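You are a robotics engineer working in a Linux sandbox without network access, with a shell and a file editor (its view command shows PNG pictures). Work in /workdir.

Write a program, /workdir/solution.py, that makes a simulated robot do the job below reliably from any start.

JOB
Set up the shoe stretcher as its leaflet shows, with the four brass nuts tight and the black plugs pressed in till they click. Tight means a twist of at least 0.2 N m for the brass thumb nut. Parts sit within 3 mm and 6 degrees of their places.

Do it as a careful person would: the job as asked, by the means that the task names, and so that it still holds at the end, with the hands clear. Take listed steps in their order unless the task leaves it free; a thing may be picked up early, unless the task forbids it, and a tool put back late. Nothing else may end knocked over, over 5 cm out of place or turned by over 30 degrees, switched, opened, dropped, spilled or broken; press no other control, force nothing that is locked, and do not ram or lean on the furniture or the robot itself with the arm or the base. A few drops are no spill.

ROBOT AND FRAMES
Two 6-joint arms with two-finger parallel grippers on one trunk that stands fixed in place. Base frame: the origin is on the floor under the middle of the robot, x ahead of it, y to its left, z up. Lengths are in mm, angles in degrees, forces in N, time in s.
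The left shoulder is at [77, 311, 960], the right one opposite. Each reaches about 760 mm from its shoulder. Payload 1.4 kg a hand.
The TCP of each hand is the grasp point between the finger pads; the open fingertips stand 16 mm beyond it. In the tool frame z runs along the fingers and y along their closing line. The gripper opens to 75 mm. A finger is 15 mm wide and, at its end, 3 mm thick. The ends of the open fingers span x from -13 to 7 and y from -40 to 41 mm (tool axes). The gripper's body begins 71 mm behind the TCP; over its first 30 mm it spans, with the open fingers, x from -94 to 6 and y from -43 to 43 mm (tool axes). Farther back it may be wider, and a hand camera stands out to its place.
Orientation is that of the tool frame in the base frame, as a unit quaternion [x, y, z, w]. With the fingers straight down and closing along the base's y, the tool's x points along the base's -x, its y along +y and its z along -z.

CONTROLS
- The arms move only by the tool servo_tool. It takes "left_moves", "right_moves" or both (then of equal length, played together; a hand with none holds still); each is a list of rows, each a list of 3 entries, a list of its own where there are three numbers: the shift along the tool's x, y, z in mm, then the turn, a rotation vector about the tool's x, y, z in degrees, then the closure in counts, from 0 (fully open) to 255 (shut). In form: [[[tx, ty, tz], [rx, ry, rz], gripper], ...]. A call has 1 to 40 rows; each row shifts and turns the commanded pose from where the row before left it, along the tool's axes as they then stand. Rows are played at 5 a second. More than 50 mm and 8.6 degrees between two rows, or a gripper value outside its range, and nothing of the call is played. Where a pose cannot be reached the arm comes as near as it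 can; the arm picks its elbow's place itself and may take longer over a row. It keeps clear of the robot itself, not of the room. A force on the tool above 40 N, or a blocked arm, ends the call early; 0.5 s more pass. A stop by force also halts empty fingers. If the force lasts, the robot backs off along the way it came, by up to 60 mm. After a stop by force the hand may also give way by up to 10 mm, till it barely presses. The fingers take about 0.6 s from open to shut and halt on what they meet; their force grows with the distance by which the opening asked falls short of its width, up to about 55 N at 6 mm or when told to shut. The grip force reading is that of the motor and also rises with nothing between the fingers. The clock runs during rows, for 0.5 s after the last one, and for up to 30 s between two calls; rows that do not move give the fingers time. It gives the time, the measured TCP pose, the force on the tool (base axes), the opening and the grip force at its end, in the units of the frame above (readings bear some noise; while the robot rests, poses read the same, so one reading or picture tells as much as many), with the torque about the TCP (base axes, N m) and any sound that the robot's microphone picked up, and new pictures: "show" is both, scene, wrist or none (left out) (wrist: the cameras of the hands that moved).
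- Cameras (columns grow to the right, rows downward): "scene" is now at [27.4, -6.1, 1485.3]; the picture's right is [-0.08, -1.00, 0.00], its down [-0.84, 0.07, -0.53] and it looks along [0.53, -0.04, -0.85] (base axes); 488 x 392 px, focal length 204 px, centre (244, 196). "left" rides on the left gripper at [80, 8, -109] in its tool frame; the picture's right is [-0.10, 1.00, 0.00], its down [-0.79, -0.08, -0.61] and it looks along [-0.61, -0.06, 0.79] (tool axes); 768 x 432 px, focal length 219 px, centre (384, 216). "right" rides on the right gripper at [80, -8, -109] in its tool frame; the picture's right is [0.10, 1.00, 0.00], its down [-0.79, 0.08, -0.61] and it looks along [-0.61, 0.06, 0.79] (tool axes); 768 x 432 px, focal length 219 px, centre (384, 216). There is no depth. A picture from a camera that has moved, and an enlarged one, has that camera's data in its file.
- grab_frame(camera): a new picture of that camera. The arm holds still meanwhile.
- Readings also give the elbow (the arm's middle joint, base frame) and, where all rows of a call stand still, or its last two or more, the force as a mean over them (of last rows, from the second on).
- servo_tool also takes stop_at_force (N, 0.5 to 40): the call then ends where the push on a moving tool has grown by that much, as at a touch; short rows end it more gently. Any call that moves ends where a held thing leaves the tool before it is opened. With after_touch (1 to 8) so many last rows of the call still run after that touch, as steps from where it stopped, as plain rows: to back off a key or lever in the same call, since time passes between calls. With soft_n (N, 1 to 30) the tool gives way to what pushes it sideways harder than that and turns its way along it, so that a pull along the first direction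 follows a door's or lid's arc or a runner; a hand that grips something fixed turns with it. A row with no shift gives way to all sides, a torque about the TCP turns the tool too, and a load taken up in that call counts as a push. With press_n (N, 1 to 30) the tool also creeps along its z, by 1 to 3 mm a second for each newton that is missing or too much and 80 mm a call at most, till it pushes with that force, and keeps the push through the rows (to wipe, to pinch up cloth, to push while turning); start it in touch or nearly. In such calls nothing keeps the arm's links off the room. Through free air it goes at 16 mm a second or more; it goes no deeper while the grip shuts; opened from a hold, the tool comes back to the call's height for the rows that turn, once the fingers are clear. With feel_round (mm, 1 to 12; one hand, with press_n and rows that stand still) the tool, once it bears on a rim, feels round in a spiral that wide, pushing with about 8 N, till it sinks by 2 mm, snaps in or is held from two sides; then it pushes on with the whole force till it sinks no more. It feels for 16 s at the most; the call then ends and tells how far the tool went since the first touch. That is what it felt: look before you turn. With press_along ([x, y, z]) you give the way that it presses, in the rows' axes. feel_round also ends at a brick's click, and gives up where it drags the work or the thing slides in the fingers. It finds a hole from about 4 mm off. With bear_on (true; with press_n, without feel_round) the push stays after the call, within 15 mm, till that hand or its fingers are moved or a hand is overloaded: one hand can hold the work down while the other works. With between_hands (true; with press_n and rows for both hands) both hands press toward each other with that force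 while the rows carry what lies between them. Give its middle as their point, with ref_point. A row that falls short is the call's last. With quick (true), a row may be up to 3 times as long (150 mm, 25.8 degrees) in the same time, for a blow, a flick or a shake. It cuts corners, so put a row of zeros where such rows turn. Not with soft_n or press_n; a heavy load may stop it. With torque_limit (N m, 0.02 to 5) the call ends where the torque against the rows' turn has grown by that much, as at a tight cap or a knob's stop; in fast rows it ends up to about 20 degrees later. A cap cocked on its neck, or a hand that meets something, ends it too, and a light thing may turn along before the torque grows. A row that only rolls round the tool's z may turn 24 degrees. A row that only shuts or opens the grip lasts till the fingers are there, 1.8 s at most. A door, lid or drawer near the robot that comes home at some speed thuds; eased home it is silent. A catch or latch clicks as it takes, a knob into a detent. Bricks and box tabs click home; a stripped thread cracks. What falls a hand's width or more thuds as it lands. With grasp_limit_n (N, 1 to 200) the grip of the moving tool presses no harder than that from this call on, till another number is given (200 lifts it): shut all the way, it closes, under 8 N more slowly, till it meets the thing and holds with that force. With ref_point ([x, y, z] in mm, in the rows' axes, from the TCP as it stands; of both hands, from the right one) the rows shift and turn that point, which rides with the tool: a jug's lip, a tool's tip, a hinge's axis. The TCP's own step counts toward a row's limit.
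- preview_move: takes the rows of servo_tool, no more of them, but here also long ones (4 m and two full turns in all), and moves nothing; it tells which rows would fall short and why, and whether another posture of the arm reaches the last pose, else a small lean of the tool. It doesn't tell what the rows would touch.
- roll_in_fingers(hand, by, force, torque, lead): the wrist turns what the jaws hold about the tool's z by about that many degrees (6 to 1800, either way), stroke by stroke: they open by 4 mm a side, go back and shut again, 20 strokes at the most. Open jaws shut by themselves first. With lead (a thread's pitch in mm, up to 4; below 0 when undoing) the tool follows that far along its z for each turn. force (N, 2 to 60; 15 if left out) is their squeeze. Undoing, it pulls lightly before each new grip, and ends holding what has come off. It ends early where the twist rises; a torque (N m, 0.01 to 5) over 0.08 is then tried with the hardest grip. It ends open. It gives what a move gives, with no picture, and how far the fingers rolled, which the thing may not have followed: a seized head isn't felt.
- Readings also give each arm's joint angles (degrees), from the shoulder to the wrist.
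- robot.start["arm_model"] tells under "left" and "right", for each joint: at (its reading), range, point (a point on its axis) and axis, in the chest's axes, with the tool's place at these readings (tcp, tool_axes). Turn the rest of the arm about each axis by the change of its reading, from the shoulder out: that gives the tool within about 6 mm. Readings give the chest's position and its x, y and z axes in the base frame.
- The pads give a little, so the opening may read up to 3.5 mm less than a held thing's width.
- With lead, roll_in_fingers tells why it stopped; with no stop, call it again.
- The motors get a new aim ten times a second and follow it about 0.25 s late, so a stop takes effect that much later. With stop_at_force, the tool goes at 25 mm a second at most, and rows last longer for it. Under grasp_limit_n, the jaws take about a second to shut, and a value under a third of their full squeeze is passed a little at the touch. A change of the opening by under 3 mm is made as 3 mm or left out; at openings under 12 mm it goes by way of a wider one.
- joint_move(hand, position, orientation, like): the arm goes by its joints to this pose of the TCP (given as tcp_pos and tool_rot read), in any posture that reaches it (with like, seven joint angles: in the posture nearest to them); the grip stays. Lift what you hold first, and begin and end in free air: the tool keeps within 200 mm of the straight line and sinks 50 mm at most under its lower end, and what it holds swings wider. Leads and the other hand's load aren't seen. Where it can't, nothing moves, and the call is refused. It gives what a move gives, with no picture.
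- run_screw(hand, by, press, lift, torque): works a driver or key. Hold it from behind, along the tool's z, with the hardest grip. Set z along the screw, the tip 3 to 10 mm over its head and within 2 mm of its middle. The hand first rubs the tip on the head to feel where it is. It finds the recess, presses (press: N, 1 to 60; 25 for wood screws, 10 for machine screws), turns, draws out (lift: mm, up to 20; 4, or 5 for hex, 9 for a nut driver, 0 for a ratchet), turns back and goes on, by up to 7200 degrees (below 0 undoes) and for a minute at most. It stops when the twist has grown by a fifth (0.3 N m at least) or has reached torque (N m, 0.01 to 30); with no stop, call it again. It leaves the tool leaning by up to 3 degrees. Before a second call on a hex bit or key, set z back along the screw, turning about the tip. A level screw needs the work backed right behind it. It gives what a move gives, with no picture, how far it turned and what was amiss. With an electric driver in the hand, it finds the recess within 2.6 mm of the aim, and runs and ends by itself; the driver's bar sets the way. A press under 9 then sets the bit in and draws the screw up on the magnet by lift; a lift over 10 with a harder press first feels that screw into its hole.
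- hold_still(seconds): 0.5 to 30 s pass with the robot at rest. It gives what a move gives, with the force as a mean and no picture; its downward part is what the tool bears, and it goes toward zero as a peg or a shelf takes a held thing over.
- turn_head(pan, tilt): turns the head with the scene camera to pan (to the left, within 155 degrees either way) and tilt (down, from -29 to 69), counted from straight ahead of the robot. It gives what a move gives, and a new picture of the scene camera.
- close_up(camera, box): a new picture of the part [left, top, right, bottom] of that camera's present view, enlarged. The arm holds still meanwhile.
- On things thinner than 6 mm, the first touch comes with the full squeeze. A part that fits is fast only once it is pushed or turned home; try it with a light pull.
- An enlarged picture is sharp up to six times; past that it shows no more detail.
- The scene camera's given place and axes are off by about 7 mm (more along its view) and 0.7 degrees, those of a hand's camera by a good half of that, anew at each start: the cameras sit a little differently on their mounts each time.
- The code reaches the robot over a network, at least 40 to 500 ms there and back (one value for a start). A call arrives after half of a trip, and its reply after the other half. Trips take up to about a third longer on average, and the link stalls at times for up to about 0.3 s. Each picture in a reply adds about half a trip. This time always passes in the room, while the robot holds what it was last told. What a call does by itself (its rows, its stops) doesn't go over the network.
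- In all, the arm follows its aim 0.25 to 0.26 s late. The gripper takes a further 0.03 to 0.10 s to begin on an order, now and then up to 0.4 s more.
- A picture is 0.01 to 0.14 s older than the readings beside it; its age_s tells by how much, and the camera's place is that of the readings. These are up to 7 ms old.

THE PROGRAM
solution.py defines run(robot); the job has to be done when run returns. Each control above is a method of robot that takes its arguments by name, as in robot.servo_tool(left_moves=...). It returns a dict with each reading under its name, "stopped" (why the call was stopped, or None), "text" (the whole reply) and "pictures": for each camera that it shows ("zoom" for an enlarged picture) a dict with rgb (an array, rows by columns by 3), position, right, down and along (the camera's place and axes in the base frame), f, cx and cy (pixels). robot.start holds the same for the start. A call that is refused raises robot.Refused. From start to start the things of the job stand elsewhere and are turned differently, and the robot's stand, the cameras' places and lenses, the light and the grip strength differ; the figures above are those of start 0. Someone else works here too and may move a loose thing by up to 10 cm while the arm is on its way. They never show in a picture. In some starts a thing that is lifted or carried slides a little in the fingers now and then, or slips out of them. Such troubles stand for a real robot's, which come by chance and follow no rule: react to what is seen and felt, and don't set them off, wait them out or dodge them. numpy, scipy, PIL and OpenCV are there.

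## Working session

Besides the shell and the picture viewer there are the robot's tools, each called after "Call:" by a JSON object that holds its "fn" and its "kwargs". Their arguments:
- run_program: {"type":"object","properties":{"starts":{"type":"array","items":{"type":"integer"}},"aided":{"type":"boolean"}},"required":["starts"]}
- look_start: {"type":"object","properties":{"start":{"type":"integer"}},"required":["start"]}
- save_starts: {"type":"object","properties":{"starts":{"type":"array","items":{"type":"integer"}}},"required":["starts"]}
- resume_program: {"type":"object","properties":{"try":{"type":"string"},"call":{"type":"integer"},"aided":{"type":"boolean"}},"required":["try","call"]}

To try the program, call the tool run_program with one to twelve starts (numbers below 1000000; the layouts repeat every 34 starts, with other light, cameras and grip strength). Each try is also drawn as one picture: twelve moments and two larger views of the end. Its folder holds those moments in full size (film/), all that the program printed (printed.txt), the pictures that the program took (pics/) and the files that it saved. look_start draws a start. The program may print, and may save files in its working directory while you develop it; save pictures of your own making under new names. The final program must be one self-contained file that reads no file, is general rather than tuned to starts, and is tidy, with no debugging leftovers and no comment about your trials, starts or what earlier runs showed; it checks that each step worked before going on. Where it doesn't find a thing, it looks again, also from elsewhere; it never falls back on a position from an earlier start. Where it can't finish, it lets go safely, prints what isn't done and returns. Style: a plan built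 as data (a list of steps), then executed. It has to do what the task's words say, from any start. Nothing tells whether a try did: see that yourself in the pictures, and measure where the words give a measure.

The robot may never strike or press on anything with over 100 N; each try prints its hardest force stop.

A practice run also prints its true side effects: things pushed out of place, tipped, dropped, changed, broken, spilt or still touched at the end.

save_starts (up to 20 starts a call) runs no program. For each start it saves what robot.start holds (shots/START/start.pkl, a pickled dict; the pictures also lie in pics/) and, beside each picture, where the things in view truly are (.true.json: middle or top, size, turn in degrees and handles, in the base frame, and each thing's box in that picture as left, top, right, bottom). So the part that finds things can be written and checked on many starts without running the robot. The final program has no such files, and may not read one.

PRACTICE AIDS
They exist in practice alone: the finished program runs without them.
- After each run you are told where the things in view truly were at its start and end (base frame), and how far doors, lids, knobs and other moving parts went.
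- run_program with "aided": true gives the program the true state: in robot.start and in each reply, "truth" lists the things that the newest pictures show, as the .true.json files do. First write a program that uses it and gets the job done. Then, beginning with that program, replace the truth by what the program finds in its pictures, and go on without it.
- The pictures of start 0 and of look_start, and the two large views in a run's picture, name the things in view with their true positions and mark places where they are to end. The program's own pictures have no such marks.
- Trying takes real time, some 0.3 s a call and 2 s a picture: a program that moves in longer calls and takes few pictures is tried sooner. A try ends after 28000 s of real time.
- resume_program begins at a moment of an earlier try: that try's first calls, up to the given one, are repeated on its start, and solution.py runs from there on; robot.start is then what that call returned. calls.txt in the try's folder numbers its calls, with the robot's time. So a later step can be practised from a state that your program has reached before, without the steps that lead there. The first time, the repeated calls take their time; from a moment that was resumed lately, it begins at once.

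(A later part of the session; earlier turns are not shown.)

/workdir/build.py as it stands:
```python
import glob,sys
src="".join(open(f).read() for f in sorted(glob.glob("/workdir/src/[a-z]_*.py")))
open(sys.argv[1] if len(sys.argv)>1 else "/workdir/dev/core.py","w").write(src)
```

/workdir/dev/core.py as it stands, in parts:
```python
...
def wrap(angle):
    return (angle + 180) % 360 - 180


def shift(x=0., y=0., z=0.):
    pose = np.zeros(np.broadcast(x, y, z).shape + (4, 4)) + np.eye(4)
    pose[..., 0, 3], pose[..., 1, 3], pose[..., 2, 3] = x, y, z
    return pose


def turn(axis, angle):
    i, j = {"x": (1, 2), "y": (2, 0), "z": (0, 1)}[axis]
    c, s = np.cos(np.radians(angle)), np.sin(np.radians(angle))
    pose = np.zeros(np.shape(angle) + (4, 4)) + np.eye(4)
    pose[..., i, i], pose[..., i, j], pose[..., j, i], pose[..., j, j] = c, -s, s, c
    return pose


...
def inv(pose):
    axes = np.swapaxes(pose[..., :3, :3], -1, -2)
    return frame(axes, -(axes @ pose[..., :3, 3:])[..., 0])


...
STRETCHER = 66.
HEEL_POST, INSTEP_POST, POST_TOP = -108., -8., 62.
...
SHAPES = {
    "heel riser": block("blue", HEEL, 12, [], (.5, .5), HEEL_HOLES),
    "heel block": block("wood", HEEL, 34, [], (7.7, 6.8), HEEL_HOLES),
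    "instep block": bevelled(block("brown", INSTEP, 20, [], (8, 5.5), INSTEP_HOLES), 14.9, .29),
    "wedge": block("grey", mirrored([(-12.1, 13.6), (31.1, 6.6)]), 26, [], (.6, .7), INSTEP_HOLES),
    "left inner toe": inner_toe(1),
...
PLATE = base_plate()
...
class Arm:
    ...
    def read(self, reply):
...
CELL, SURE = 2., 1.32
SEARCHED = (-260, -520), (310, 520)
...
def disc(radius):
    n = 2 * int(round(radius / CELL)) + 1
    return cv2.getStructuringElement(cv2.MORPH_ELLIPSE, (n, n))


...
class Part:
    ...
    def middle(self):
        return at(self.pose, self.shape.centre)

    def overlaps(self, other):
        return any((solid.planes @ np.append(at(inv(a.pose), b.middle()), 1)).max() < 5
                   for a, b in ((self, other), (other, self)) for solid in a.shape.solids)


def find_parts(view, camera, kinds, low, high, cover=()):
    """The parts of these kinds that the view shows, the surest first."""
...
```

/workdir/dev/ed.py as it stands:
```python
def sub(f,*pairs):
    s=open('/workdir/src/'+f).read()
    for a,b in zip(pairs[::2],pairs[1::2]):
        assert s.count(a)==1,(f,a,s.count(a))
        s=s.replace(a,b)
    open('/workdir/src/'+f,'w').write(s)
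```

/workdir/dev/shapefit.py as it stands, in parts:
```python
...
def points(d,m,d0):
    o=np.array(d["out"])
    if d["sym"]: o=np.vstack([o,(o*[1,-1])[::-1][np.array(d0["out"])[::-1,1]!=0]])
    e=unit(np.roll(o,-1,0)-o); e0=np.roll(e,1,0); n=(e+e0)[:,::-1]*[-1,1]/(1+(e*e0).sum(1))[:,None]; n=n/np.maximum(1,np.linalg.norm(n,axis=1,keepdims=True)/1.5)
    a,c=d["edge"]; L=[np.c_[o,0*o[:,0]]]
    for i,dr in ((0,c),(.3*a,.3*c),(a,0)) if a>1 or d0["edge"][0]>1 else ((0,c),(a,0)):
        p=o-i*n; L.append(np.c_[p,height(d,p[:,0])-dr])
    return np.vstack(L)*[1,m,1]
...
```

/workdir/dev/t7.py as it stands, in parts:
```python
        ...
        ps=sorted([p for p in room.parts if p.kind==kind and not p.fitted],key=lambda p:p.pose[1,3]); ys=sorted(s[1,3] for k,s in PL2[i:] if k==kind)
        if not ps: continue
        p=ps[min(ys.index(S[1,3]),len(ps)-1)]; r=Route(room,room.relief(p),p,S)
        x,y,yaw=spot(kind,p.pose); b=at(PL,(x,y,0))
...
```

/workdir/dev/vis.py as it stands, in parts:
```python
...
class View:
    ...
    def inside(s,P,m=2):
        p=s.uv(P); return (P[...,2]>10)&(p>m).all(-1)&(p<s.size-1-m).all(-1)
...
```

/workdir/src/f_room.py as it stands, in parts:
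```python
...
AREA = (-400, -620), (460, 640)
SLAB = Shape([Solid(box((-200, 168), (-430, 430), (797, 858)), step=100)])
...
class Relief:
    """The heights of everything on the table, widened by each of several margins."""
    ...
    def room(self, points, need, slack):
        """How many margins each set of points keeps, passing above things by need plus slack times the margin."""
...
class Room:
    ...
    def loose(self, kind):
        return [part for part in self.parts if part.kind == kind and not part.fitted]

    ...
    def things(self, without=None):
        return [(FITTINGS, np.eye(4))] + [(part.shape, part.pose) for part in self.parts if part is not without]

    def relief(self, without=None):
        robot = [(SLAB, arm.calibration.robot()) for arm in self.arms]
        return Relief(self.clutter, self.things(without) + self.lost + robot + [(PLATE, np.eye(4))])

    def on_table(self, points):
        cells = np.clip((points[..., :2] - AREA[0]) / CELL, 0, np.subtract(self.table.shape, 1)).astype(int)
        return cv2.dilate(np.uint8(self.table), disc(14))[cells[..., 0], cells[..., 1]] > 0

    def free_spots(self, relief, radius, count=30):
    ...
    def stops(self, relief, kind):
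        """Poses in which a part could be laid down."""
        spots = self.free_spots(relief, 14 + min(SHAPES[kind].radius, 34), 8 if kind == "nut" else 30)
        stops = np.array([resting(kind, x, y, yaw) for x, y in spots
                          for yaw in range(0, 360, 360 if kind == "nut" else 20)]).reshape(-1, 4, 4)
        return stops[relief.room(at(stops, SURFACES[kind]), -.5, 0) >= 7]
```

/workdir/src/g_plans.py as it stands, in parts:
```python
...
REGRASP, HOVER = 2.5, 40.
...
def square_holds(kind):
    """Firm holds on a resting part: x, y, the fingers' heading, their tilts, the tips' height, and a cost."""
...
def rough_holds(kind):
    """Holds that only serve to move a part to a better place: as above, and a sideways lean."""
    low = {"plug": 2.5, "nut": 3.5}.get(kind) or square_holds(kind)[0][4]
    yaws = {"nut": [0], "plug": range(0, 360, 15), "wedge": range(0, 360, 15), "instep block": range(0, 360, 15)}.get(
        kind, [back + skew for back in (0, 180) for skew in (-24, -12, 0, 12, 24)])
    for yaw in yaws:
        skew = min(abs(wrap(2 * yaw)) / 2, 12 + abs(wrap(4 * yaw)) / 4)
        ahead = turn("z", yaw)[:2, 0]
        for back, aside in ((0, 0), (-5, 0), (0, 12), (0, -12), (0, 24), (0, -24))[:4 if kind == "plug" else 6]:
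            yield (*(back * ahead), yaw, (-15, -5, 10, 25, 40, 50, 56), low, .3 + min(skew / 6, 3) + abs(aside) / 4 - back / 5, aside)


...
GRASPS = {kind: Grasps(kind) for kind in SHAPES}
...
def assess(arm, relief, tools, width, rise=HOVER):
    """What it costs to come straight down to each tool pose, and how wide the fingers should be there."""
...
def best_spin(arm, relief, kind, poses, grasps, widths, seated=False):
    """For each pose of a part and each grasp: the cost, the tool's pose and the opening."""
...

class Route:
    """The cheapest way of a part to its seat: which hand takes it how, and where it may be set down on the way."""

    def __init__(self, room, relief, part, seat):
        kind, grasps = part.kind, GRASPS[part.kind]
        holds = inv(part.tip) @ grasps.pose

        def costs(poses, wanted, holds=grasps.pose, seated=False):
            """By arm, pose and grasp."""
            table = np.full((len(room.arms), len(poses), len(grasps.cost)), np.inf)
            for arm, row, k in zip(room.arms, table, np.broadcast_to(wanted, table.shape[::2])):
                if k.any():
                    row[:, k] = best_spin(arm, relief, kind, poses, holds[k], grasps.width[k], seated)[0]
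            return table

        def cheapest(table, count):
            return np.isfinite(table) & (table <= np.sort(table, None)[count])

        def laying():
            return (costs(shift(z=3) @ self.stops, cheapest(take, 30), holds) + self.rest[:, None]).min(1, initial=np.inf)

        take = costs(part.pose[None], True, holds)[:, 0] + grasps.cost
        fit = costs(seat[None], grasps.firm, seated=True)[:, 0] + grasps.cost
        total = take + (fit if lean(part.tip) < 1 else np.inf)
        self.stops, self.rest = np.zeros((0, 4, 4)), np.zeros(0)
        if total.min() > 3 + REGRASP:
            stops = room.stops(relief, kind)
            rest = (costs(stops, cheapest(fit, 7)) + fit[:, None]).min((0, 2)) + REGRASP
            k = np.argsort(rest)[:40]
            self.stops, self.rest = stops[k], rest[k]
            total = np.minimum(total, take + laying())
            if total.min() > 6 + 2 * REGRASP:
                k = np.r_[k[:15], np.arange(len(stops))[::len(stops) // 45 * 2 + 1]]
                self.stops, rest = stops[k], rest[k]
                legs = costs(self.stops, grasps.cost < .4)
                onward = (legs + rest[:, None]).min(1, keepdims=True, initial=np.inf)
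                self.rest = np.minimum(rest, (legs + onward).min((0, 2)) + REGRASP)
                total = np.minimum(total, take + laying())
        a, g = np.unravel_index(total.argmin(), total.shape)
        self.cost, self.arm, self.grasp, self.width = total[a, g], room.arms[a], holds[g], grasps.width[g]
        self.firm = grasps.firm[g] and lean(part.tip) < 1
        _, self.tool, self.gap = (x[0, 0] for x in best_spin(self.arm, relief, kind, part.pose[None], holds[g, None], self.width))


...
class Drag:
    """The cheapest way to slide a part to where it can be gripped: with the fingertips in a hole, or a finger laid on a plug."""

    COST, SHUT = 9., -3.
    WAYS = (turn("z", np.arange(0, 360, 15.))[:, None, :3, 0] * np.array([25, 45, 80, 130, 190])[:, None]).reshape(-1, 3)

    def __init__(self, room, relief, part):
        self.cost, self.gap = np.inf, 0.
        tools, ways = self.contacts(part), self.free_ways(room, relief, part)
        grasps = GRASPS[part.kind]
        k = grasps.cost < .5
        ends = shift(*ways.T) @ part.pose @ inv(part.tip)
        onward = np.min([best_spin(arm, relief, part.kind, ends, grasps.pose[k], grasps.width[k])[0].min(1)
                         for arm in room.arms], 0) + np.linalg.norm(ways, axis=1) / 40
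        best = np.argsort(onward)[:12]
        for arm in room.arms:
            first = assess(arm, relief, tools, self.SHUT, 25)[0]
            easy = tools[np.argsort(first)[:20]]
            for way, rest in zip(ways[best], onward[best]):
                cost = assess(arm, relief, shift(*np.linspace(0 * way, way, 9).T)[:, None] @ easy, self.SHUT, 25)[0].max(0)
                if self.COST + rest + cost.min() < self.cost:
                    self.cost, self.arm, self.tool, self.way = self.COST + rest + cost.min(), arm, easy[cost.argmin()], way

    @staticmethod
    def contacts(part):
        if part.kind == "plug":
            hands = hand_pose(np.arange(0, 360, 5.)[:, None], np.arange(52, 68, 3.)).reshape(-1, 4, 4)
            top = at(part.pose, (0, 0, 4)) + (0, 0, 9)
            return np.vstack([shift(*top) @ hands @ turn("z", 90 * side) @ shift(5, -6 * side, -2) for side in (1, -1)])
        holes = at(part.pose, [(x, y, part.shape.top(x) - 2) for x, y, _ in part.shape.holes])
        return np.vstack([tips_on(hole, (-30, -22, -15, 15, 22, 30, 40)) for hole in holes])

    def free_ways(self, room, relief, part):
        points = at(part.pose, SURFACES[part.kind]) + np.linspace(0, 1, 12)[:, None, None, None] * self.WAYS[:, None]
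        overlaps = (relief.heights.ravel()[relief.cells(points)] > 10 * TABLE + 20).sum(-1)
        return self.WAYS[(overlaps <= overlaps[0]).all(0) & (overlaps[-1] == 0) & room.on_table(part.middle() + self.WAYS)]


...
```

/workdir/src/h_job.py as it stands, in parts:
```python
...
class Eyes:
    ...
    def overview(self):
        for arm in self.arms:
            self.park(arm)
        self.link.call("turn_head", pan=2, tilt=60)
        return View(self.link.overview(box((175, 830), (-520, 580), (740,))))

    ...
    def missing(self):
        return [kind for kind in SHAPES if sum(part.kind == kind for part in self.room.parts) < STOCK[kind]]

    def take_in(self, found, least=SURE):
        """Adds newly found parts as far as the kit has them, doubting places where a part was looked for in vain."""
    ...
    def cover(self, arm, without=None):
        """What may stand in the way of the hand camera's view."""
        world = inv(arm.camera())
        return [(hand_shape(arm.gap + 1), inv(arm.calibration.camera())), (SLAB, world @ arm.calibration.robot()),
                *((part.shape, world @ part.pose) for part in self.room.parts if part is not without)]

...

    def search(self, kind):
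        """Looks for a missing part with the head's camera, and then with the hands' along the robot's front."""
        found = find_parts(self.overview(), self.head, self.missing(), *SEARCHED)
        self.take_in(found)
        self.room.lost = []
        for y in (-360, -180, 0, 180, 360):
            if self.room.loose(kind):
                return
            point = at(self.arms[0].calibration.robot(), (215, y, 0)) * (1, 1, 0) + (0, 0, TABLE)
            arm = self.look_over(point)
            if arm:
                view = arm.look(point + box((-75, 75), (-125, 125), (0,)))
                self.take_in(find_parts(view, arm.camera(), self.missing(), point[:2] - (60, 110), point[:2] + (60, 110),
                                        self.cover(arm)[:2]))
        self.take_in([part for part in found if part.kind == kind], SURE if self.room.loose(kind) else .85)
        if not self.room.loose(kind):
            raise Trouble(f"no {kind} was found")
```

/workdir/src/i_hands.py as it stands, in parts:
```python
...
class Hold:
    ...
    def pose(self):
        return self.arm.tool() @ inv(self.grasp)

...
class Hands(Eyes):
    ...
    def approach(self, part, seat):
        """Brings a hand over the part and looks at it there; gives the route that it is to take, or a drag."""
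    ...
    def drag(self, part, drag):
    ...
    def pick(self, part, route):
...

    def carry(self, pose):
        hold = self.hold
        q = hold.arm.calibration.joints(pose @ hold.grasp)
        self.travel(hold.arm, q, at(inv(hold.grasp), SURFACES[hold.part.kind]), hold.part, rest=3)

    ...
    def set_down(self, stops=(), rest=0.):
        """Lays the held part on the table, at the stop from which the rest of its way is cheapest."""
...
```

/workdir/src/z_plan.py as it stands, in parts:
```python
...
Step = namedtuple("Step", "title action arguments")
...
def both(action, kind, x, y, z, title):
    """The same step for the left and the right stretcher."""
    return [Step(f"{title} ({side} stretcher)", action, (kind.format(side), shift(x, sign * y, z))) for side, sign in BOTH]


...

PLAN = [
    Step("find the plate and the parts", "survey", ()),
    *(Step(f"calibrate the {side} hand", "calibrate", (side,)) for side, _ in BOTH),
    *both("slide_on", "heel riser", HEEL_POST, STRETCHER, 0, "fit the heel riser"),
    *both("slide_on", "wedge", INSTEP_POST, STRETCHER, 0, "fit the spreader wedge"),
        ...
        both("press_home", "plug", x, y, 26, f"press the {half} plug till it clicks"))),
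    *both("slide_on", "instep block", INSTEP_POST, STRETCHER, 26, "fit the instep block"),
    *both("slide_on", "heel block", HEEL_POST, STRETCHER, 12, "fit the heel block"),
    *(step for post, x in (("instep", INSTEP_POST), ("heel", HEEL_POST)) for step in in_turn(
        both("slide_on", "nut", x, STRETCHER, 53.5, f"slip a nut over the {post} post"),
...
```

```bash
cd /workdir/dev; cat > e1.py <<'E'
from ed import sub
sub("g_plans.py",
'''    low = {"plug": 2.5, "nut": 3.5}.get(kind) or square_holds(kind)[0][4]
''','''    lows = {"plug": (2.5, 6), "nut": (3.5,)}.get(kind) or (square_holds(kind)[0][4],)
''',
'''    for yaw in yaws:
        skew = min(abs(wrap(2 * yaw)) / 2, 12 + abs(wrap(4 * yaw)) / 4)
        ahead = turn("z", yaw)[:2, 0]
        for back, aside in ((0, 0), (-5, 0), (0, 12), (0, -12), (0, 24), (0, -24))[:4 if kind == "plug" else 6]:
            yield (*(back * ahead), yaw, (-15, -5, 10, 25, 40, 50, 56), low, .3 + min(skew / 6, 3) + abs(aside) / 4 - back / 5, aside)
''','''    for yaw, low in product(yaws, lows):
        skew = min(abs(wrap(2 * yaw)) / 2, 12 + abs(wrap(4 * yaw)) / 4)
        ahead, tilts = turn("z", yaw)[:2, 0], (-15, -5, 10, 25, 40, 50, 56) if low == lows[0] else (-15, -7, 0, 7, 15)
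        for back, aside in ((0, 0), (-5, 0), (0, 12), (0, -12), (0, 24), (0, -24))[:2 if low > lows[0] else 4 if kind == "plug" else 6]:
            yield (*(back * ahead), yaw, tilts, low, .3 + min(skew / 6, 3) + abs(aside) / 4 - back / 5 + (low > lows[0]), aside)
''',
'''            k = np.argsort(rest)[:40]
            self.stops, self.rest = stops[k], rest[k]
            total = np.minimum(total, take + laying())
            if total.min() > 6 + 2 * REGRASP:
                k = np.r_[k[:15], np.arange(len(stops))[::len(stops) // 45 * 2 + 1]]
                self.stops, rest = stops[k], rest[k]
                legs = costs(self.stops, grasps.cost < .4)
                onward = (legs + rest[:, None]).min(1, keepdims=True, initial=np.inf)
                self.rest = np.minimum(rest, (legs + onward).min((0, 2)) + REGRASP)
                total = np.minimum(total, take + laying())
''','''            best = np.argsort(rest)[:40]
            self.stops, self.rest = stops[best], rest[best]
            total = np.minimum(total, take + laying())
            for stride, enough in ((len(stops) // 45 * 2 + 1, 6 + 2 * REGRASP), (1, 25)):
                if total.min() > enough and np.isfinite(take).any():
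                    k = np.r_[best[:15], np.arange(len(stops))[::stride]]
                    self.stops, self.rest = stops[k], rest[k]
                    legs = costs(self.stops, grasps.cost < .4)
                    for _ in range(2):
                        onward = (legs + self.rest[:, None]).min(1, keepdims=True, initial=np.inf)
                        self.rest = np.minimum(self.rest, (legs + onward).min((0, 2)) + REGRASP)
                    total = np.minimum(total, take + laying())
''',
'''np.array([25, 45, 80, 130, 190])''','''np.array([25, 45, 70, 100, 140, 190])''',
'''        tools, ways = self.contacts(part), self.free_ways(room, relief, part)
        grasps = GRASPS[part.kind]
        k = grasps.cost < .5
        ends = shift(*ways.T) @ part.pose @ inv(part.tip)
        onward = np.min([best_spin(arm, relief, part.kind, ends, grasps.pose[k], grasps.width[k])[0].min(1)
                         for arm in room.arms], 0) + np.linalg.norm(ways, axis=1) / 40
        best = np.argsort(onward)[:12]
        for arm in room.arms:
            first = assess(arm, relief, tools, self.SHUT, 25)[0]
            easy = tools[np.argsort(first)[:20]]
            for way, rest in zip(ways[best], onward[best]):
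                cost = assess(arm, relief, shift(*np.linspace(0 * way, way, 9).T)[:, None] @ easy, self.SHUT, 25)[0].max(0)
                if self.COST + rest + cost.min() < self.cost:
                    self.cost, self.arm, self.tool, self.way = self.COST + rest + cost.min(), arm, easy[cost.argmin()], way
''','''        tools, ways, grasps = self.contacts(part), self.free_ways(room, relief, part), GRASPS[part.kind]
        k = grasps.cost < (4 if part.kind == "plug" else .5)
        ends = shift(*ways.T) @ part.pose @ inv(part.tip)
        onward = np.min([(best_spin(arm, relief, part.kind, ends, grasps.pose[k], grasps.width[k])[0] + grasps.cost[k]).min(1)
                         for arm in room.arms], 0) + np.linalg.norm(ways, axis=1) / 40 + self.COST
        for arm in room.arms:
            first = assess(arm, relief, tools, self.SHUT, 25)[0]
            easy = tools[np.argsort(first)[:20]]
            for rest, way in sorted(zip(onward, ways), key=lambda pair: pair[0]):
                if rest + first.min() >= self.cost:
                    break
                cost = assess(arm, relief, shift(*np.linspace(0 * way, way, 9).T)[:, None] @ easy, self.SHUT, 25)[0].max(0)
                if rest + cost.min() < self.cost:
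                    self.cost, self.arm, self.tool, self.way = rest + cost.min(), arm, easy[cost.argmin()], way
''',
'''        return self.WAYS[(overlaps <= overlaps[0]).all(0) & (overlaps[-1] == 0) & room.on_table(part.middle() + self.WAYS)]
''','''        safe = room.inside(part.middle() + self.WAYS) >= min(room.inside(part.middle()), 40)
        return self.WAYS[(overlaps <= overlaps[0]).all(0) & (overlaps[-1] == 0) & safe]
''')
sub("f_room.py",
'''    def on_table(self, points):
        cells = np.clip((points[..., :2] - AREA[0]) / CELL, 0, np.subtract(self.table.shape, 1)).astype(int)
        return cv2.dilate(np.uint8(self.table), disc(14))[cells[..., 0], cells[..., 1]] > 0
''','''    def inside(self, points):
        """How far points lie inside the table's edge."""
        cells = np.clip((points[..., :2] - AREA[0]) / CELL, 0, np.subtract(self.table.shape, 1)).astype(int)
        depth = ndimage.distance_transform_edt(self.table) - ndimage.distance_transform_edt(~self.table)
        return CELL * depth[cells[..., 0], cells[..., 1]]
''',
'''    def relief(self, without=None):
        robot = [(SLAB, arm.calibration.robot()) for arm in self.arms]
        return Relief(self.clutter, self.things(without) + self.lost + robot + [(PLATE, np.eye(4))])
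''','''    def relief(self, without=None, more=()):
        robot = [(SLAB, arm.calibration.robot()) for arm in self.arms]
        return Relief(self.clutter, [*self.things(without), *self.lost, *robot, *more, (PLATE, np.eye(4))])
''')
sub("h_job.py",
'''    def search(self, kind):
        """Looks for a missing part with the head's camera, and then with the hands' along the robot's front."""
        found = find_parts(self.overview(), self.head, self.missing(), *SEARCHED)
        self.take_in(found)
        self.room.lost = []
        for y in (-360, -180, 0, 180, 360):
            if self.room.loose(kind):
                return
            point''','''    def scan_front(self, kinds):
        """Looks for missing parts with the hands' cameras along the robot's front, where the head's does not see."""
        for y in (0, -180, 180, -360, 360):
            if not set(kinds) & set(self.missing()):
                return
            point''',
'''                                        self.cover(arm)[:2]))
        self.take_in([part for part in found if part.kind == kind], SURE if self.room.loose(kind) else .85)
        if not self.room.loose(kind):
''','''                                        self.cover(arm)[:2]))

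    def search(self, kind):
        """Looks everywhere for a missing part; doubtful finds count only when there is no other."""
        found = find_parts(self.overview(), self.head, self.missing(), *SEARCHED)
        self.take_in(found)
        self.room.lost = []
        self.scan_front([kind])
        self.take_in([part for part in found if part.kind == kind], SURE if self.room.loose(kind) else .85)
        if not self.room.loose(kind):
''')
sub("i_hands.py",
'''    def carry(self, pose):
''','''    def make_room(self, kind, seat, coming):
        """Moves the loose parts of a kind that the coming ones (kind, seat) would shut in."""
        if self.room.lost:
            self.search(kind)
        for part in self.room.loose(kind):
            later = self.room.relief(part, [(SHAPES[other], pose) for other, pose in coming])
            if grip_costs(self.room, later, part).min() > grip_costs(self.room, self.room.relief(part), part).min() + 3:
                route = self.approach(part, seat)
                if isinstance(route, Drag):
                    self.drag(part, route)
                else:
                    self.pick(part, route)
                    self.set_down(self.room.stops(later, kind))

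    def carry(self, pose):
''')
sub("g_plans.py",
'''class Route:
''','''def grip_costs(room, relief, part):
    """What it costs to take a part where it lies, by arm and grasp."""
    grasps = GRASPS[part.kind]
    return np.array([best_spin(arm, relief, part.kind, part.pose[None], inv(part.tip) @ grasps.pose, grasps.width)[0][0]
                     for arm in room.arms]) + grasps.cost


class Route:
''',
'''        take = costs(part.pose[None], True, holds)[:, 0] + grasps.cost
''','''        take = grip_costs(room, relief, part)
''')
sub("z_plan.py",
'''PLAN = [
''','''BLOCKS = [*both("slide_on", "instep block", INSTEP_POST, STRETCHER, 26, "fit the instep block"),
          *both("slide_on", "heel block", HEEL_POST, STRETCHER, 12, "fit the heel block")]
PLAN = [
''',
'''    *both("slide_on", "heel riser",''','''    Step("look for hidden parts", "scan_front", (SHAPES,)),
    *both("slide_on", "heel riser",''',
'''    *both("slide_on", "instep block", INSTEP_POST, STRETCHER, 26, "fit the instep block"),
    *both("slide_on", "heel block", HEEL_POST, STRETCHER, 12, "fit the heel block"),
    *(step''','''    Step("move the nuts that the blocks would shut in", "make_room",
         ("nut", shift(HEEL_POST, STRETCHER, 53.5), [step.arguments for step in BLOCKS])),
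    *BLOCKS,
    *(step''')
E
python3 e1.py; cd ..; python3 build.py; cd dev; python3 - <<'E'
s=open("t7.py").read()
s=s.replace('''        if not ps: continue
''','''        if kind=="instep block" and S[1,3]>0:
            for n in room.loose("nut"):
                a=grip_costs(room,room.relief(n),n).min(); b=grip_costs(room,room.relief(n,[(SHAPES[k],q) for k,q in [s.arguments for s in BLOCKS]]),n).min()
                if b>a+3: out.append("<nut %.0f->%.0f>"%(a,b)); n.pose=room.stops(room.relief(n),"nut")[0]
        if not ps: continue
''')
open("t7.py","w").write(s)
E
(OMP_NUM_THREADS=1 python3 t7.py 1 6 7 13 3 > /tmp/a.txt 2>&1 &  OMP_NUM_THREADS=1 python3 t7.py 14 15 12 16 17 > /tmp/b.txt 2>&1; wait); cat /tmp/a.txt /tmp/b.txt
```

```text
1 6s p:inf@789,-377,44 [drag 19 right [-97.  26.] tilt 58 q[-8. 88. 35. -2. 96. 94.] then 5] ib:12@733,-295,112
6 9s p:23@262,109,-58 [drag inf
7 8s hr:inf@284,140,-7 [drag 10 right [-6. 24.] tilt 15 q[61. 57. 67. 40. 90.  1.] then 1] <nut 2->23> <nut 3->inf> <nut 3->8> hb:inf@192,226,92 [drag 11 left [45.  0.] tilt 15 q[ 15.  17. 140.  36.  82.  29.] then 4]
13 6s p:inf@787,-276,162 [drag 16 right [-70.   0.] tilt 58 q[  2.  84.  41.  -5.  79. -97.] then 7]
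3 7s w:18@195,-369,18 [drag 12 right [ 35. -61.] tilt 30 q[-37.  35. 125.  50.  86.   7.] then 2] <nut 3->16>
14 6s hr:26@207,191,-107 [drag 11 left [39. 22.] tilt 15 q[ 15.  18. 146.  23.  77.  60.] then 4]
15 7s hr:28@398,91,3 [drag 10 left [ 6. 24.] tilt 15 q[ 31.  39. 102.  23.  90.  -0.] then 1]
12 6s w:13@754,435,-18 ib:13@756,-268,-104
16 7s p:13@257,104,-119
17 7s
```

```bash
cd /workdir
python3 build.py
```

```text
(no output)
```

Call:
{"fn": "run_program", "kwargs": {"starts": [1,3,6,7,12,13,14,15]}}

```text
start 1: the program ran to its end; ended at 264 s after 132 calls; force stops 0; side effects: none; picture: runs/050_start1/film.png
truly, at the start (base frame, mm): left outer toe half middle [597.0, 266.0, 753.0], turned -98.0 degrees; left inner toe half middle [592.0, 188.0, 753.0], turned -83.0 degrees; spreader wedge middle [473.0, 276.0, 753.0], turned 43.0 degrees; instep block middle [355.0, 452.0, 750.0], turned -5.0 degrees; heel riser middle [335.0, -16.0, 746.0], turned 180.0 degrees; heel block middle [357.0, 216.0, 757.0], turned -16.0 degrees; right outer toe half middle [515.0, -236.0, 753.0], turned -83.0 degrees; right inner toe half middle [601.0, -128.0, 753.0], turned -100.0 degrees; spreader wedge middle [761.0, -217.0, 753.0], turned 83.0 degrees; instep block middle [733.0, -294.0, 750.0], turned 24.0 degrees; heel riser middle [454.0, -134.0, 746.0], turned -161.0 degrees; heel block middle [572.0, -361.0, 757.0], turned -3.0 degrees; pressure plug middle [342.0, 149.0, 749.0], turned 177.0 degrees; pressure plug middle [687.0, 360.0, 749.0], turned 82.0 degrees; brass thumb nut middle [387.0, 304.0, 747.0], turned -24.0 degrees; brass thumb nut middle [469.0, 169.0, 747.0], turned 61.0 degrees
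truly, at the end (base frame, mm): left outer toe half middle [597.0, 266.0, 753.0], turned -98.0 degrees; left inner toe half middle [592.0, 188.0, 753.0], turned -83.0 degrees; spreader wedge middle [526.0, 97.0, 771.0], turned -90.0 degrees; instep block middle [355.0, 452.0, 750.0], turned -5.0 degrees; heel riser middle [426.0, -36.0, 764.0], turned -90.0 degrees; heel block middle [357.0, 216.0, 757.0], turned -16.0 degrees; right outer toe half middle [515.0, -236.0, 753.0], turned -83.0 degrees; right inner toe half middle [601.0, -128.0, 753.0], turned -100.0 degrees; spreader wedge middle [761.0, -217.0, 753.0], turned 83.0 degrees; instep block middle [733.0, -294.0, 750.0], turned 24.0 degrees; heel riser middle [426.0, 96.0, 764.0], turned -90.0 degrees; heel block middle [572.0, -361.0, 757.0], turned -3.0 degrees; pressure plug middle [342.0, 149.0, 749.0], turned 177.0 degrees; brass thumb nut middle [387.0, 304.0, 747.0], turned -24.0 degrees; brass thumb nut middle [469.0, 169.0, 747.0], turned 61.0 degrees; pressure plug middle [403.0, -272.0, 749.0], turned 151.0 degrees
fit the spreader wedge (right stretcher): no way to grip the wedge was found
fit the spreader wedge (right stretcher): no way to grip the wedge was found
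fit the spreader wedge (right stretcher): no way to grip the wedge was found
fit the spreader wedge (right stretcher): no way to grip the wedge was found
fit the spreader wedge (right stretcher): no way to grip the wedge was found
fit the spreader wedge (right stretcher): no way to grip the wedge was found
FAILED 7 fit the spreader wedge (right stretcher)

start 3: the program ran to its end; ended at 589 s after 258 calls; force stops 0; side effects: none; picture: runs/050_start3/film.png
truly, at the start (base frame, mm): left outer toe half middle [462.0, 230.0, 753.0], turned -97.0 degrees; left inner toe half middle [440.0, 148.0, 753.0], turned -88.0 degrees; spreader wedge middle [201.0, 284.0, 753.0], turned -59.0 degrees; instep block middle [393.0, 369.0, 750.0], turned -4.0 degrees; heel riser middle [201.0, 176.0, 746.0], turned -146.0 degrees; heel block middle [310.0, 243.0, 757.0], turned 59.0 degrees; right outer toe half middle [443.0, -274.0, 753.0], turned -92.0 degrees; right inner toe half middle [448.0, -208.0, 753.0], turned -90.0 degrees; spreader wedge middle [194.0, -368.0, 753.0], turned -72.0 degrees; instep block middle [403.0, -389.0, 750.0], turned -74.0 degrees; heel riser middle [267.0, -192.0, 746.0], turned 31.0 degrees; heel block middle [245.0, -292.0, 757.0], turned -92.0 degrees; pressure plug middle [279.0, 400.0, 749.0], turned 119.0 degrees; pressure plug middle [591.0, 429.0, 749.0], turned 96.0 degrees; brass thumb nut middle [199.0, -69.0, 747.0], turned 143.0 degrees; brass thumb nut middle [499.0, 298.0, 747.0], turned -44.0 degrees
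truly, at the end (base frame, mm): left outer toe half middle [462.0, 230.0, 753.0], turned -97.0 degrees; left inner toe half middle [440.0, 148.0, 753.0], turned -88.0 degrees; spreader wedge middle [203.0, 295.0, 753.0], turned -57.0 degrees; instep block middle [393.0, 369.0, 750.0], turned -4.0 degrees; heel riser middle [276.0, -85.0, 764.0], turned -90.0 degrees; heel block middle [310.0, 243.0, 757.0], turned 59.0 degrees; right outer toe half middle [443.0, -274.0, 753.0], turned -92.0 degrees; right inner toe half middle [448.0, -208.0, 753.0], turned -90.0 degrees; spreader wedge middle [193.0, -365.0, 753.0], turned -73.0 degrees; instep block middle [403.0, -389.0, 750.0], turned -74.0 degrees; heel riser middle [276.0, 46.0, 764.0], turned -90.0 degrees; heel block middle [245.0, -292.0, 757.0], turned -92.0 degrees; pressure plug middle [591.0, 429.0, 749.0], turned 96.0 degrees; brass thumb nut middle [199.0, -69.0, 747.0], turned 143.0 degrees; brass thumb nut middle [499.0, 298.0, 747.0], turned -44.0 degrees; pressure plug middle [387.0, -327.0, 749.0], turned -92.0 degrees
fit the spreader wedge (left stretcher): the wedge is not where it was
fit the spreader wedge (left stretcher): the wedge is not where it was
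fit the spreader wedge (left stretcher): the wedge is not where it was
fit the spreader wedge (left stretcher): the wedge is not where it was
fit the spreader wedge (left stretcher): the wedge is not where it was
fit the spreader wedge (left stretcher): the wedge is not where it was
FAILED 6 fit the spreader wedge (left stretcher)

start 6: the program ran to its end; ended at 270 s after 129 calls; force stops 0; side effects: none; picture: runs/050_start6/film.png
truly, at the start (base frame, mm): left outer toe half middle [509.0, 317.0, 753.0], turned -98.0 degrees; left inner toe half middle [529.0, 210.0, 753.0], turned -108.0 degrees; spreader wedge middle [703.0, 261.0, 753.0], turned 46.0 degrees; instep block middle [583.0, 426.0, 750.0], turned 147.0 degrees; heel riser middle [348.0, 219.0, 746.0], turned -108.0 degrees; heel block middle [352.0, 311.0, 757.0], turned -106.0 degrees; right outer toe half middle [483.0, -227.0, 753.0], turned -91.0 degrees; right inner toe half middle [492.0, -128.0, 753.0], turned -95.0 degrees; spreader wedge middle [262.0, -129.0, 753.0], turned 32.0 degrees; instep block middle [574.0, -346.0, 750.0], turned -139.0 degrees; heel riser middle [353.0, -138.0, 746.0], turned -77.0 degrees; heel block middle [348.0, -233.0, 757.0], turned -92.0 degrees; pressure plug middle [263.0, 423.0, 749.0], turned -1.0 degrees; pressure plug middle [264.0, 108.0, 749.0], turned 120.0 degrees; brass thumb nut middle [262.0, 167.0, 747.0], turned 129.0 degrees; brass thumb nut middle [260.0, 51.0, 747.0], turned -170.0 degrees
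truly, at the end (base frame, mm): left outer toe half middle [509.0, 317.0, 753.0], turned -98.0 degrees; left inner toe half middle [529.0, 210.0, 753.0], turned -108.0 degrees; spreader wedge middle [703.0, 261.0, 753.0], turned 46.0 degrees; instep block middle [583.0, 426.0, 750.0], turned 147.0 degrees; heel riser middle [325.0, 96.0, 764.0], turned -90.0 degrees; heel block middle [264.0, 309.0, 757.0], turned -112.0 degrees; right outer toe half middle [483.0, -227.0, 753.0], turned -91.0 degrees; right inner toe half middle [492.0, -128.0, 753.0], turned -95.0 degrees; spreader wedge middle [425.0, 96.0, 771.0], turned -90.0 degrees; instep block middle [574.0, -346.0, 750.0], turned -139.0 degrees; heel riser middle [326.0, -36.0, 764.0], turned -90.0 degrees; heel block middle [348.0, -233.0, 757.0], turned -92.0 degrees; pressure plug middle [264.0, 108.0, 749.0], turned 120.0 degrees; brass thumb nut middle [262.0, 167.0, 747.0], turned 129.0 degrees; brass thumb nut middle [260.0, 51.0, 747.0], turned -170.0 degrees; pressure plug middle [495.0, -319.0, 749.0], turned -57.0 degrees
  r = _umath_linalg.det(a, signature=signature)
Traceback (most recent call last):
  File "/workdir/dev/lab.py", line 48, in go
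    t=time.process_time(); ok=J.do(step); note("STEP",i,step.title,ok,"clock %.0f cpu %.0f"%(max([l.get("clock",0) for l in LOG[-9:]]+[0]),time.process_time()-t))
                              ~~~~^^^^^^
  File "/workdir/dev/core.py", line 1982, in do
    getattr(self, step.action)(*step.arguments)
    ~~~~~~~~~~~~~~~~~~~~~~~~~~^^^^^^^^^^^^^^^^^
  File "/workdir/dev/core.py", line 1770, in slide_on
    seat, gap = self.fetch(part, seat)
                ~~~~~~~~~~^^^^^^^^^^^^
  File "/workdir/dev/core.py", line 1648, in fetch
    self.pick(part, route)
    ~~~~~~~~~^^^^^^^^^^^^^
  File "/workdir/dev/core.py", line 1627, in pick
    self.sink(arm, shift(z=depth) @ tool, 18, (3, (gap - route.width) / 4, 3))
    ~~~~~~~~~^^^^^^^^^^^^^^^^^^^^^^^^^^^^^^^^^^^^^^^^^^^^^^^^^^^^^^^^^^^^^^^^^
  File "/workdir/dev/core.py", line 1557, in sink
    self.move(arm, shift(z=height) @ tool, 12, 1)
    ~~~~~~~~~^^^^^^^^^^^^^^^^^^^^^^^^^^^^^^^^^^^^
  File "/workdir/dev/core.py", line 1548, in move
    stopped = arm.line(shift(*-arm.bias) @ tool, step, rest=rest)
  File "/workdir/dev/core.py", line 681, in line
    return self.send(self.lead(self.line_path(self.tool(), end, step)), **options)
           ~~~~~~~~~^^^^^^^^^^^^^^^^^^^^^^^^^^^^^^^^^^^^^^^^^^^^^^^^^^^^^^^^^^^^^^
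  File "/workdir/dev/core.py", line 622, in send
    step = untwist(inv(self.command) @ pose)
  File "/workdir/dev/core.py", line 64, in untwist
    vector = Rotation.from_matrix(pose[..., :3, :3].reshape(-1, 3, 3)).as_rotvec(degrees=True)
             ~~~~~~~~~~~~~~~~~~~~^^^^^^^^^^^^^^^^^^^^^^^^^^^^^^^^^^^^^
  File "scipy/spatial/transform/_rotation.pyx", line 1159, in scipy.spatial.transform._rotation.Rotation.from_matrix
numpy.linalg.LinAlgError: SVD did not converge

start 7: the program ran to its end; ended at 1238 s after 638 calls; force stops 0; side effects: none; picture: runs/050_start7/film.png
truly, at the start (base frame, mm): left outer toe half middle [448.0, 246.0, 753.0], turned -103.0 degrees; left inner toe half middle [442.0, 140.0, 753.0], turned -94.0 degrees; spreader wedge middle [373.0, 400.0, 753.0], turned -6.0 degrees; instep block middle [484.0, 376.0, 750.0], turned -162.0 degrees; heel riser middle [286.0, 141.0, 746.0], turned -97.0 degrees; heel block middle [194.0, 226.0, 757.0], turned 2.0 degrees; right outer toe half middle [446.0, -263.0, 753.0], turned -99.0 degrees; right inner toe half middle [444.0, -177.0, 753.0], turned -82.0 degrees; spreader wedge middle [606.0, -311.0, 753.0], turned -27.0 degrees; instep block middle [512.0, -376.0, 750.0], turned -83.0 degrees; heel riser middle [295.0, -188.0, 746.0], turned -91.0 degrees; heel block middle [311.0, -308.0, 757.0], turned -84.0 degrees; pressure plug middle [608.0, 346.0, 749.0], turned 42.0 degrees; pressure plug middle [245.0, 397.0, 749.0], turned -87.0 degrees; brass thumb nut middle [196.0, -115.0, 747.0], turned 177.0 degrees; brass thumb nut middle [189.0, 151.0, 747.0], turned 21.0 degrees
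truly, at the end (base frame, mm): left outer toe half middle [428.0, 71.0, 771.0], turned -90.0 degrees; left inner toe half middle [431.0, 23.0, 771.0], turned -90.0 degrees; spreader wedge middle [376.0, 46.0, 771.0], turned -90.0 degrees; instep block middle [484.0, 376.0, 750.0], turned -162.0 degrees; heel riser middle [276.0, -86.0, 764.0], turned -90.0 degrees; heel block middle [194.0, 226.0, 757.0], turned 2.0 degrees; right outer toe half middle [428.0, -110.0, 771.0], turned -90.0 degrees; right inner toe half middle [431.0, -62.0, 771.0], turned -90.0 degrees; spreader wedge middle [375.0, -87.0, 771.0], turned -90.0 degrees; instep block middle [512.0, -376.0, 750.0], turned -83.0 degrees; heel riser middle [276.0, 46.0, 764.0], turned -90.0 degrees; heel block middle [311.0, -308.0, 757.0], turned -84.0 degrees; pressure plug middle [431.0, 75.0, 786.0], turned -176.0 degrees; brass thumb nut middle [196.0, -115.0, 747.0], turned 177.0 degrees; brass thumb nut middle [189.0, 151.0, 747.0], turned 21.0 degrees; pressure plug middle [438.0, -59.0, 786.0], turned -122.0 degrees
move the nuts that the blocks would shut in: the nut is not where it was
move the nuts that the blocks would shut in: the nut is not where it was
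move the nuts that the blocks would shut in: the nut is not where it was
move the nuts that the blocks would shut in: the nut is not where it was
move the nuts that the blocks would shut in: the nut is not where it was
move the nuts that the blocks would shut in: the nut is not where it was
FAILED 20 move the nuts that the blocks would shut in

start 12: the program ran to its end; ended at 339 s after 172 calls; force stops 5, the hardest at 40 N; side effects: none; picture: runs/050_start12/film.png
truly, at the start (base frame, mm): left outer toe half middle [610.0, 278.0, 753.0], turned -70.0 degrees; left inner toe half middle [579.0, 186.0, 753.0], turned -88.0 degrees; spreader wedge middle [755.0, 434.0, 753.0], turned -108.0 degrees; instep block middle [673.0, 410.0, 750.0], turned -94.0 degrees; heel riser middle [349.0, 185.0, 746.0], turned 8.0 degrees; heel block middle [407.0, 298.0, 757.0], turned -95.0 degrees; right outer toe half middle [597.0, -205.0, 753.0], turned -90.0 degrees; right inner toe half middle [602.0, -123.0, 753.0], turned -99.0 degrees; spreader wedge middle [540.0, -330.0, 753.0], turned -155.0 degrees; instep block middle [755.0, -267.0, 750.0], turned 165.0 degrees; heel riser middle [423.0, -130.0, 746.0], turned -106.0 degrees; heel block middle [454.0, -232.0, 757.0], turned -91.0 degrees; pressure plug middle [437.0, 164.0, 749.0], turned -121.0 degrees; pressure plug middle [494.0, 314.0, 749.0], turned 58.0 degrees; brass thumb nut middle [330.0, 339.0, 747.0], turned 130.0 degrees; brass thumb nut middle [532.0, 424.0, 747.0], turned 14.0 degrees
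truly, at the end (base frame, mm): left outer toe half middle [610.0, 278.0, 753.0], turned -70.0 degrees; left inner toe half middle [579.0, 186.0, 753.0], turned -88.0 degrees; spreader wedge middle [755.0, 434.0, 753.0], turned -108.0 degrees; instep block middle [673.0, 410.0, 750.0], turned -94.0 degrees; heel riser middle [426.0, 97.0, 764.0], turned -91.0 degrees; heel block middle [407.0, 298.0, 757.0], turned -95.0 degrees; right outer toe half middle [597.0, -205.0, 753.0], turned -90.0 degrees; right inner toe half middle [602.0, -123.0, 753.0], turned -99.0 degrees; spreader wedge middle [526.0, 96.0, 771.0], turned -89.0 degrees; instep block middle [755.0, -267.0, 750.0], turned 165.0 degrees; heel riser middle [426.0, -36.0, 764.0], turned -90.0 degrees; heel block middle [454.0, -232.0, 757.0], turned -91.0 degrees; pressure plug middle [437.0, 164.0, 749.0], turned -121.0 degrees; pressure plug middle [494.0, 314.0, 749.0], turned 58.0 degrees; brass thumb nut middle [330.0, 339.0, 747.0], turned 130.0 degrees; brass thumb nut middle [532.0, 424.0, 747.0], turned 14.0 degrees
fit the heel riser (right stretcher): the heel riser is not where it was
fit the spreader wedge (right stretcher): the wedge is not where it was
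fit the spreader wedge (right stretcher): stopped in row 8 (left hand): the force on the tool passed its limit at 40 N (the readings are from after the stop); the commanded pose is now the measured one
fit the spreader wedge (right stretcher): stopped in row 11 (left hand): the force on the tool passed its limit at 40 N (the readings are from after the stop); the commanded pose is now the measured one
fit the spreader wedge (right stretcher): stopped in row 7 (left hand): the force on the tool passed its limit at 40 N (the readings are from after the stop); the commanded pose is now the measured one
fit the spreader wedge (right stretcher): stopped in row 9 (left hand): the force on the tool passed its limit at 40 N (the readings are from after the stop); the commanded pose is now the measured one
fit the spreader wedge (right stretcher): stopped in row 8 (left hand): the force on the tool passed its limit at 40 N (the readings are from after the stop); the commanded pose is now the measured one
FAILED 7 fit the spreader wedge (right stretcher)

start 13: the program ran to its end; ended at 2831 s after 1190 calls; force stops 0; side effects: none; picture: runs/050_start13/film.png
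truly, at the start (base frame, mm): left outer toe half middle [594.0, 294.0, 753.0], turned -90.0 degrees; left inner toe half middle [588.0, 216.0, 753.0], turned -85.0 degrees; spreader wedge middle [583.0, 369.0, 753.0], turned -158.0 degrees; instep block middle [734.0, 395.0, 750.0], turned -56.0 degrees; heel riser middle [446.0, 212.0, 746.0], turned -93.0 degrees; heel block middle [448.0, 299.0, 757.0], turned -86.0 degrees; right outer toe half middle [583.0, -252.0, 753.0], turned -104.0 degrees; right inner toe half middle [600.0, -122.0, 753.0], turned -85.0 degrees; spreader wedge middle [474.0, -165.0, 753.0], turned 30.0 degrees; instep block middle [644.0, -355.0, 750.0], turned -15.0 degrees; heel riser middle [341.0, -104.0, 746.0], turned 90.0 degrees; heel block middle [349.0, -199.0, 757.0], turned -112.0 degrees; pressure plug middle [361.0, 269.0, 749.0], turned 94.0 degrees; pressure plug middle [349.0, 140.0, 749.0], turned -82.0 degrees; brass thumb nut middle [575.0, 451.0, 747.0], turned -31.0 degrees; brass thumb nut middle [345.0, 423.0, 747.0], turned -82.0 degrees
truly, at the end (base frame, mm): left outer toe half middle [577.0, 121.0, 771.0], turned -90.0 degrees; left inner toe half middle [580.0, 72.0, 771.0], turned -90.0 degrees; spreader wedge middle [526.0, -36.0, 771.0], turned -90.0 degrees; instep block middle [530.0, 96.0, 794.0], turned -90.0 degrees; heel riser middle [427.0, 96.0, 764.0], turned -92.0 degrees; heel block middle [426.0, -36.0, 787.0], turned -90.0 degrees; right outer toe half middle [578.0, -61.0, 771.0], turned -90.0 degrees; right inner toe half middle [580.0, -12.0, 771.0], turned -90.0 degrees; spreader wedge middle [526.0, 96.0, 771.0], turned -90.0 degrees; instep block middle [529.0, -36.0, 794.0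], turned -88.0 degrees; heel block middle [427.0, 96.0, 787.0], turned -93.0 degrees; brass thumb nut middle [421.0, -23.0, 815.0], turned -73.0 degrees; brass thumb nut middle [416.0, 96.0, 811.0], turned -2.0 degrees; pressure plug middle [581.0, -65.0, 786.0], turned 111.0 degrees; brass thumb nut middle [516.0, 96.0, 811.0], turned -179.0 degrees; brass thumb nut middle [516.0, -36.0, 811.0], turned -9.0 degrees
fit the inner toe half (right stretcher): the right inner toe was missed
fit the inner toe half (right stretcher): the right inner toe is not where it was
stand a plug in the outer toe half (right stretcher): the hand did not get to its place
stand a plug in the outer toe half (right stretcher): the hand did not get to its place
stand a plug in the outer toe half (right stretcher): the plug is not where it was
fit the instep block (left stretcher): stopped in row 8 (left hand): the held thing left the tool; the commanded pose is now the measured one
fit the instep block (left stretcher): stopped in row 14 (left hand): the held thing left the tool; the commanded pose is now the measured one
slip a nut over the heel post (right stretcher): the nut is not on its seat
slip a nut over the heel post (right stretcher): no nut was found
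slip a nut over the heel post (right stretcher): no nut was found
slip a nut over the heel post (right stretcher): no nut was found
slip a nut over the heel post (right stretcher): no nut was found
slip a nut over the heel post (right stretcher): no nut was found
FAILED 31 slip a nut over the heel post (right stretcher)

start 14: the program ran to its end; ended at 2530 s after 968 calls; force stops 0; side effects: none; picture: runs/050_start14/film.png
truly, at the start (base frame, mm): left outer toe half middle [451.0, 312.0, 753.0], turned -86.0 degrees; left inner toe half middle [420.0, 224.0, 753.0], turned -95.0 degrees; spreader wedge middle [309.0, 206.0, 753.0], turned 170.0 degrees; instep block middle [586.0, 373.0, 750.0], turned -81.0 degrees; heel riser middle [208.0, 192.0, 746.0], turned 162.0 degrees; heel block middle [313.0, 300.0, 757.0], turned -96.0 degrees; right outer toe half middle [444.0, -234.0, 753.0], turned -90.0 degrees; right inner toe half middle [442.0, -168.0, 753.0], turned -89.0 degrees; spreader wedge middle [260.0, -266.0, 753.0], turned -108.0 degrees; instep block middle [580.0, -323.0, 750.0], turned -3.0 degrees; heel riser middle [311.0, -165.0, 746.0], turned -11.0 degrees; heel block middle [214.0, -187.0, 757.0], turned -92.0 degrees; pressure plug middle [214.0, 310.0, 749.0], turned 118.0 degrees; pressure plug middle [515.0, 439.0, 749.0], turned 168.0 degrees; brass thumb nut middle [357.0, 453.0, 747.0], turned 36.0 degrees; brass thumb nut middle [202.0, 492.0, 747.0], turned 105.0 degrees
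truly, at the end (base frame, mm): left outer toe half middle [427.0, 121.0, 771.0], turned -90.0 degrees; left inner toe half middle [431.0, 72.0, 771.0], turned -90.0 degrees; spreader wedge middle [375.0, 97.0, 771.0], turned -90.0 degrees; instep block middle [379.0, 97.0, 794.0], turned -90.0 degrees; heel riser middle [275.0, -36.0, 764.0], turned -90.0 degrees; heel block middle [276.0, 96.0, 787.0], turned -90.0 degrees; right outer toe half middle [427.0, -60.0, 771.0], turned -90.0 degrees; right inner toe half middle [431.0, -13.0, 771.0], turned -90.0 degrees; spreader wedge middle [375.0, -36.0, 771.0], turned -90.0 degrees; instep block middle [380.0, -36.0, 794.0], turned -91.0 degrees; heel riser middle [276.0, 97.0, 764.0], turned -90.0 degrees; heel block middle [276.0, -35.0, 787.0], turned -90.0 degrees; pressure plug middle [430.0, -64.0, 786.0], turned -140.0 degrees; pressure plug middle [429.0, 125.0, 786.0], turned 95.0 degrees; brass thumb nut middle [366.0, 96.0, 811.0], turned 125.0 degrees; brass thumb nut middle [266.0, 96.0, 811.0], turned -23.0 degrees
slip a nut over the heel post (right stretcher): the nut is not where it was
slip a nut over the heel post (right stretcher): no nut was found
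slip a nut over the heel post (right stretcher): no nut was found
slip a nut over the heel post (right stretcher): no nut was found
slip a nut over the heel post (right stretcher): no nut was found
slip a nut over the heel post (right stretcher): no nut was found
FAILED 31 slip a nut over the heel post (right stretcher)

start 15: the program ran to its end; ended at 759 s after 352 calls; force stops 0; side effects: none; picture: runs/050_start15/film.png
truly, at the start (base frame, mm): left outer toe half middle [531.0, 154.0, 753.0], turned -94.0 degrees; left inner toe half middle [530.0, 88.0, 753.0], turned -91.0 degrees; spreader wedge middle [282.0, 175.0, 753.0], turned 176.0 degrees; instep block middle [682.0, 224.0, 750.0], turned -54.0 degrees; heel riser middle [397.0, 91.0, 746.0], turned -87.0 degrees; heel block middle [283.0, 42.0, 757.0], turned -27.0 degrees; right outer toe half middle [588.0, -343.0, 753.0], turned -94.0 degrees; right inner toe half middle [538.0, -221.0, 753.0], turned -86.0 degrees; spreader wedge middle [291.0, -433.0, 753.0], turned 63.0 degrees; instep block middle [744.0, -390.0, 750.0], turned 6.0 degrees; heel riser middle [384.0, -250.0, 746.0], turned -122.0 degrees; heel block middle [410.0, -352.0, 757.0], turned -85.0 degrees; pressure plug middle [360.0, 164.0, 749.0], turned -177.0 degrees; pressure plug middle [509.0, 246.0, 749.0], turned 98.0 degrees; brass thumb nut middle [377.0, 216.0, 747.0], turned 104.0 degrees; brass thumb nut middle [311.0, 320.0, 747.0], turned 151.0 degrees
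truly, at the end (base frame, mm): left outer toe half middle [531.0, 154.0, 753.0], turned -94.0 degrees; left inner toe half middle [530.0, -28.0, 771.0], turned -90.0 degrees; spreader wedge middle [475.0, -136.0, 771.0], turned -91.0 degrees; instep block middle [682.0, 224.0, 750.0], turned -54.0 degrees; heel riser middle [377.0, -136.0, 764.0], turned -90.0 degrees; heel block middle [283.0, 42.0, 757.0], turned -27.0 degrees; right outer toe half middle [588.0, -343.0, 753.0], turned -94.0 degrees; right inner toe half middle [531.0, -91.0, 771.0], turned -87.0 degrees; spreader wedge middle [475.0, -4.0, 771.0], turned -90.0 degrees; instep block middle [744.0, -390.0, 750.0], turned 6.0 degrees; heel riser middle [376.0, -4.0, 764.0], turned -90.0 degrees; heel block middle [410.0, -352.0, 757.0], turned -85.0 degrees; pressure plug middle [509.0, 246.0, 749.0], turned 98.0 degrees; brass thumb nut middle [377.0, 216.0, 747.0], turned 104.0 degrees; brass thumb nut middle [311.0, 320.0, 747.0], turned 151.0 degrees; pressure plug middle [339.0, -349.0, 749.0], turned -129.0 degrees
fit the inner toe half (right stretcher): the right inner toe is not on its seat
fit the inner toe half (right stretcher): no right inner toe was found
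fit the inner toe half (right stretcher): no right inner toe was found
fit the inner toe half (right stretcher): no right inner toe was found
fit the inner toe half (right stretcher): no right inner toe was found
fit the inner toe half (right stretcher): no right inner toe was found
FAILED 9 fit the inner toe half (right stretcher)
```

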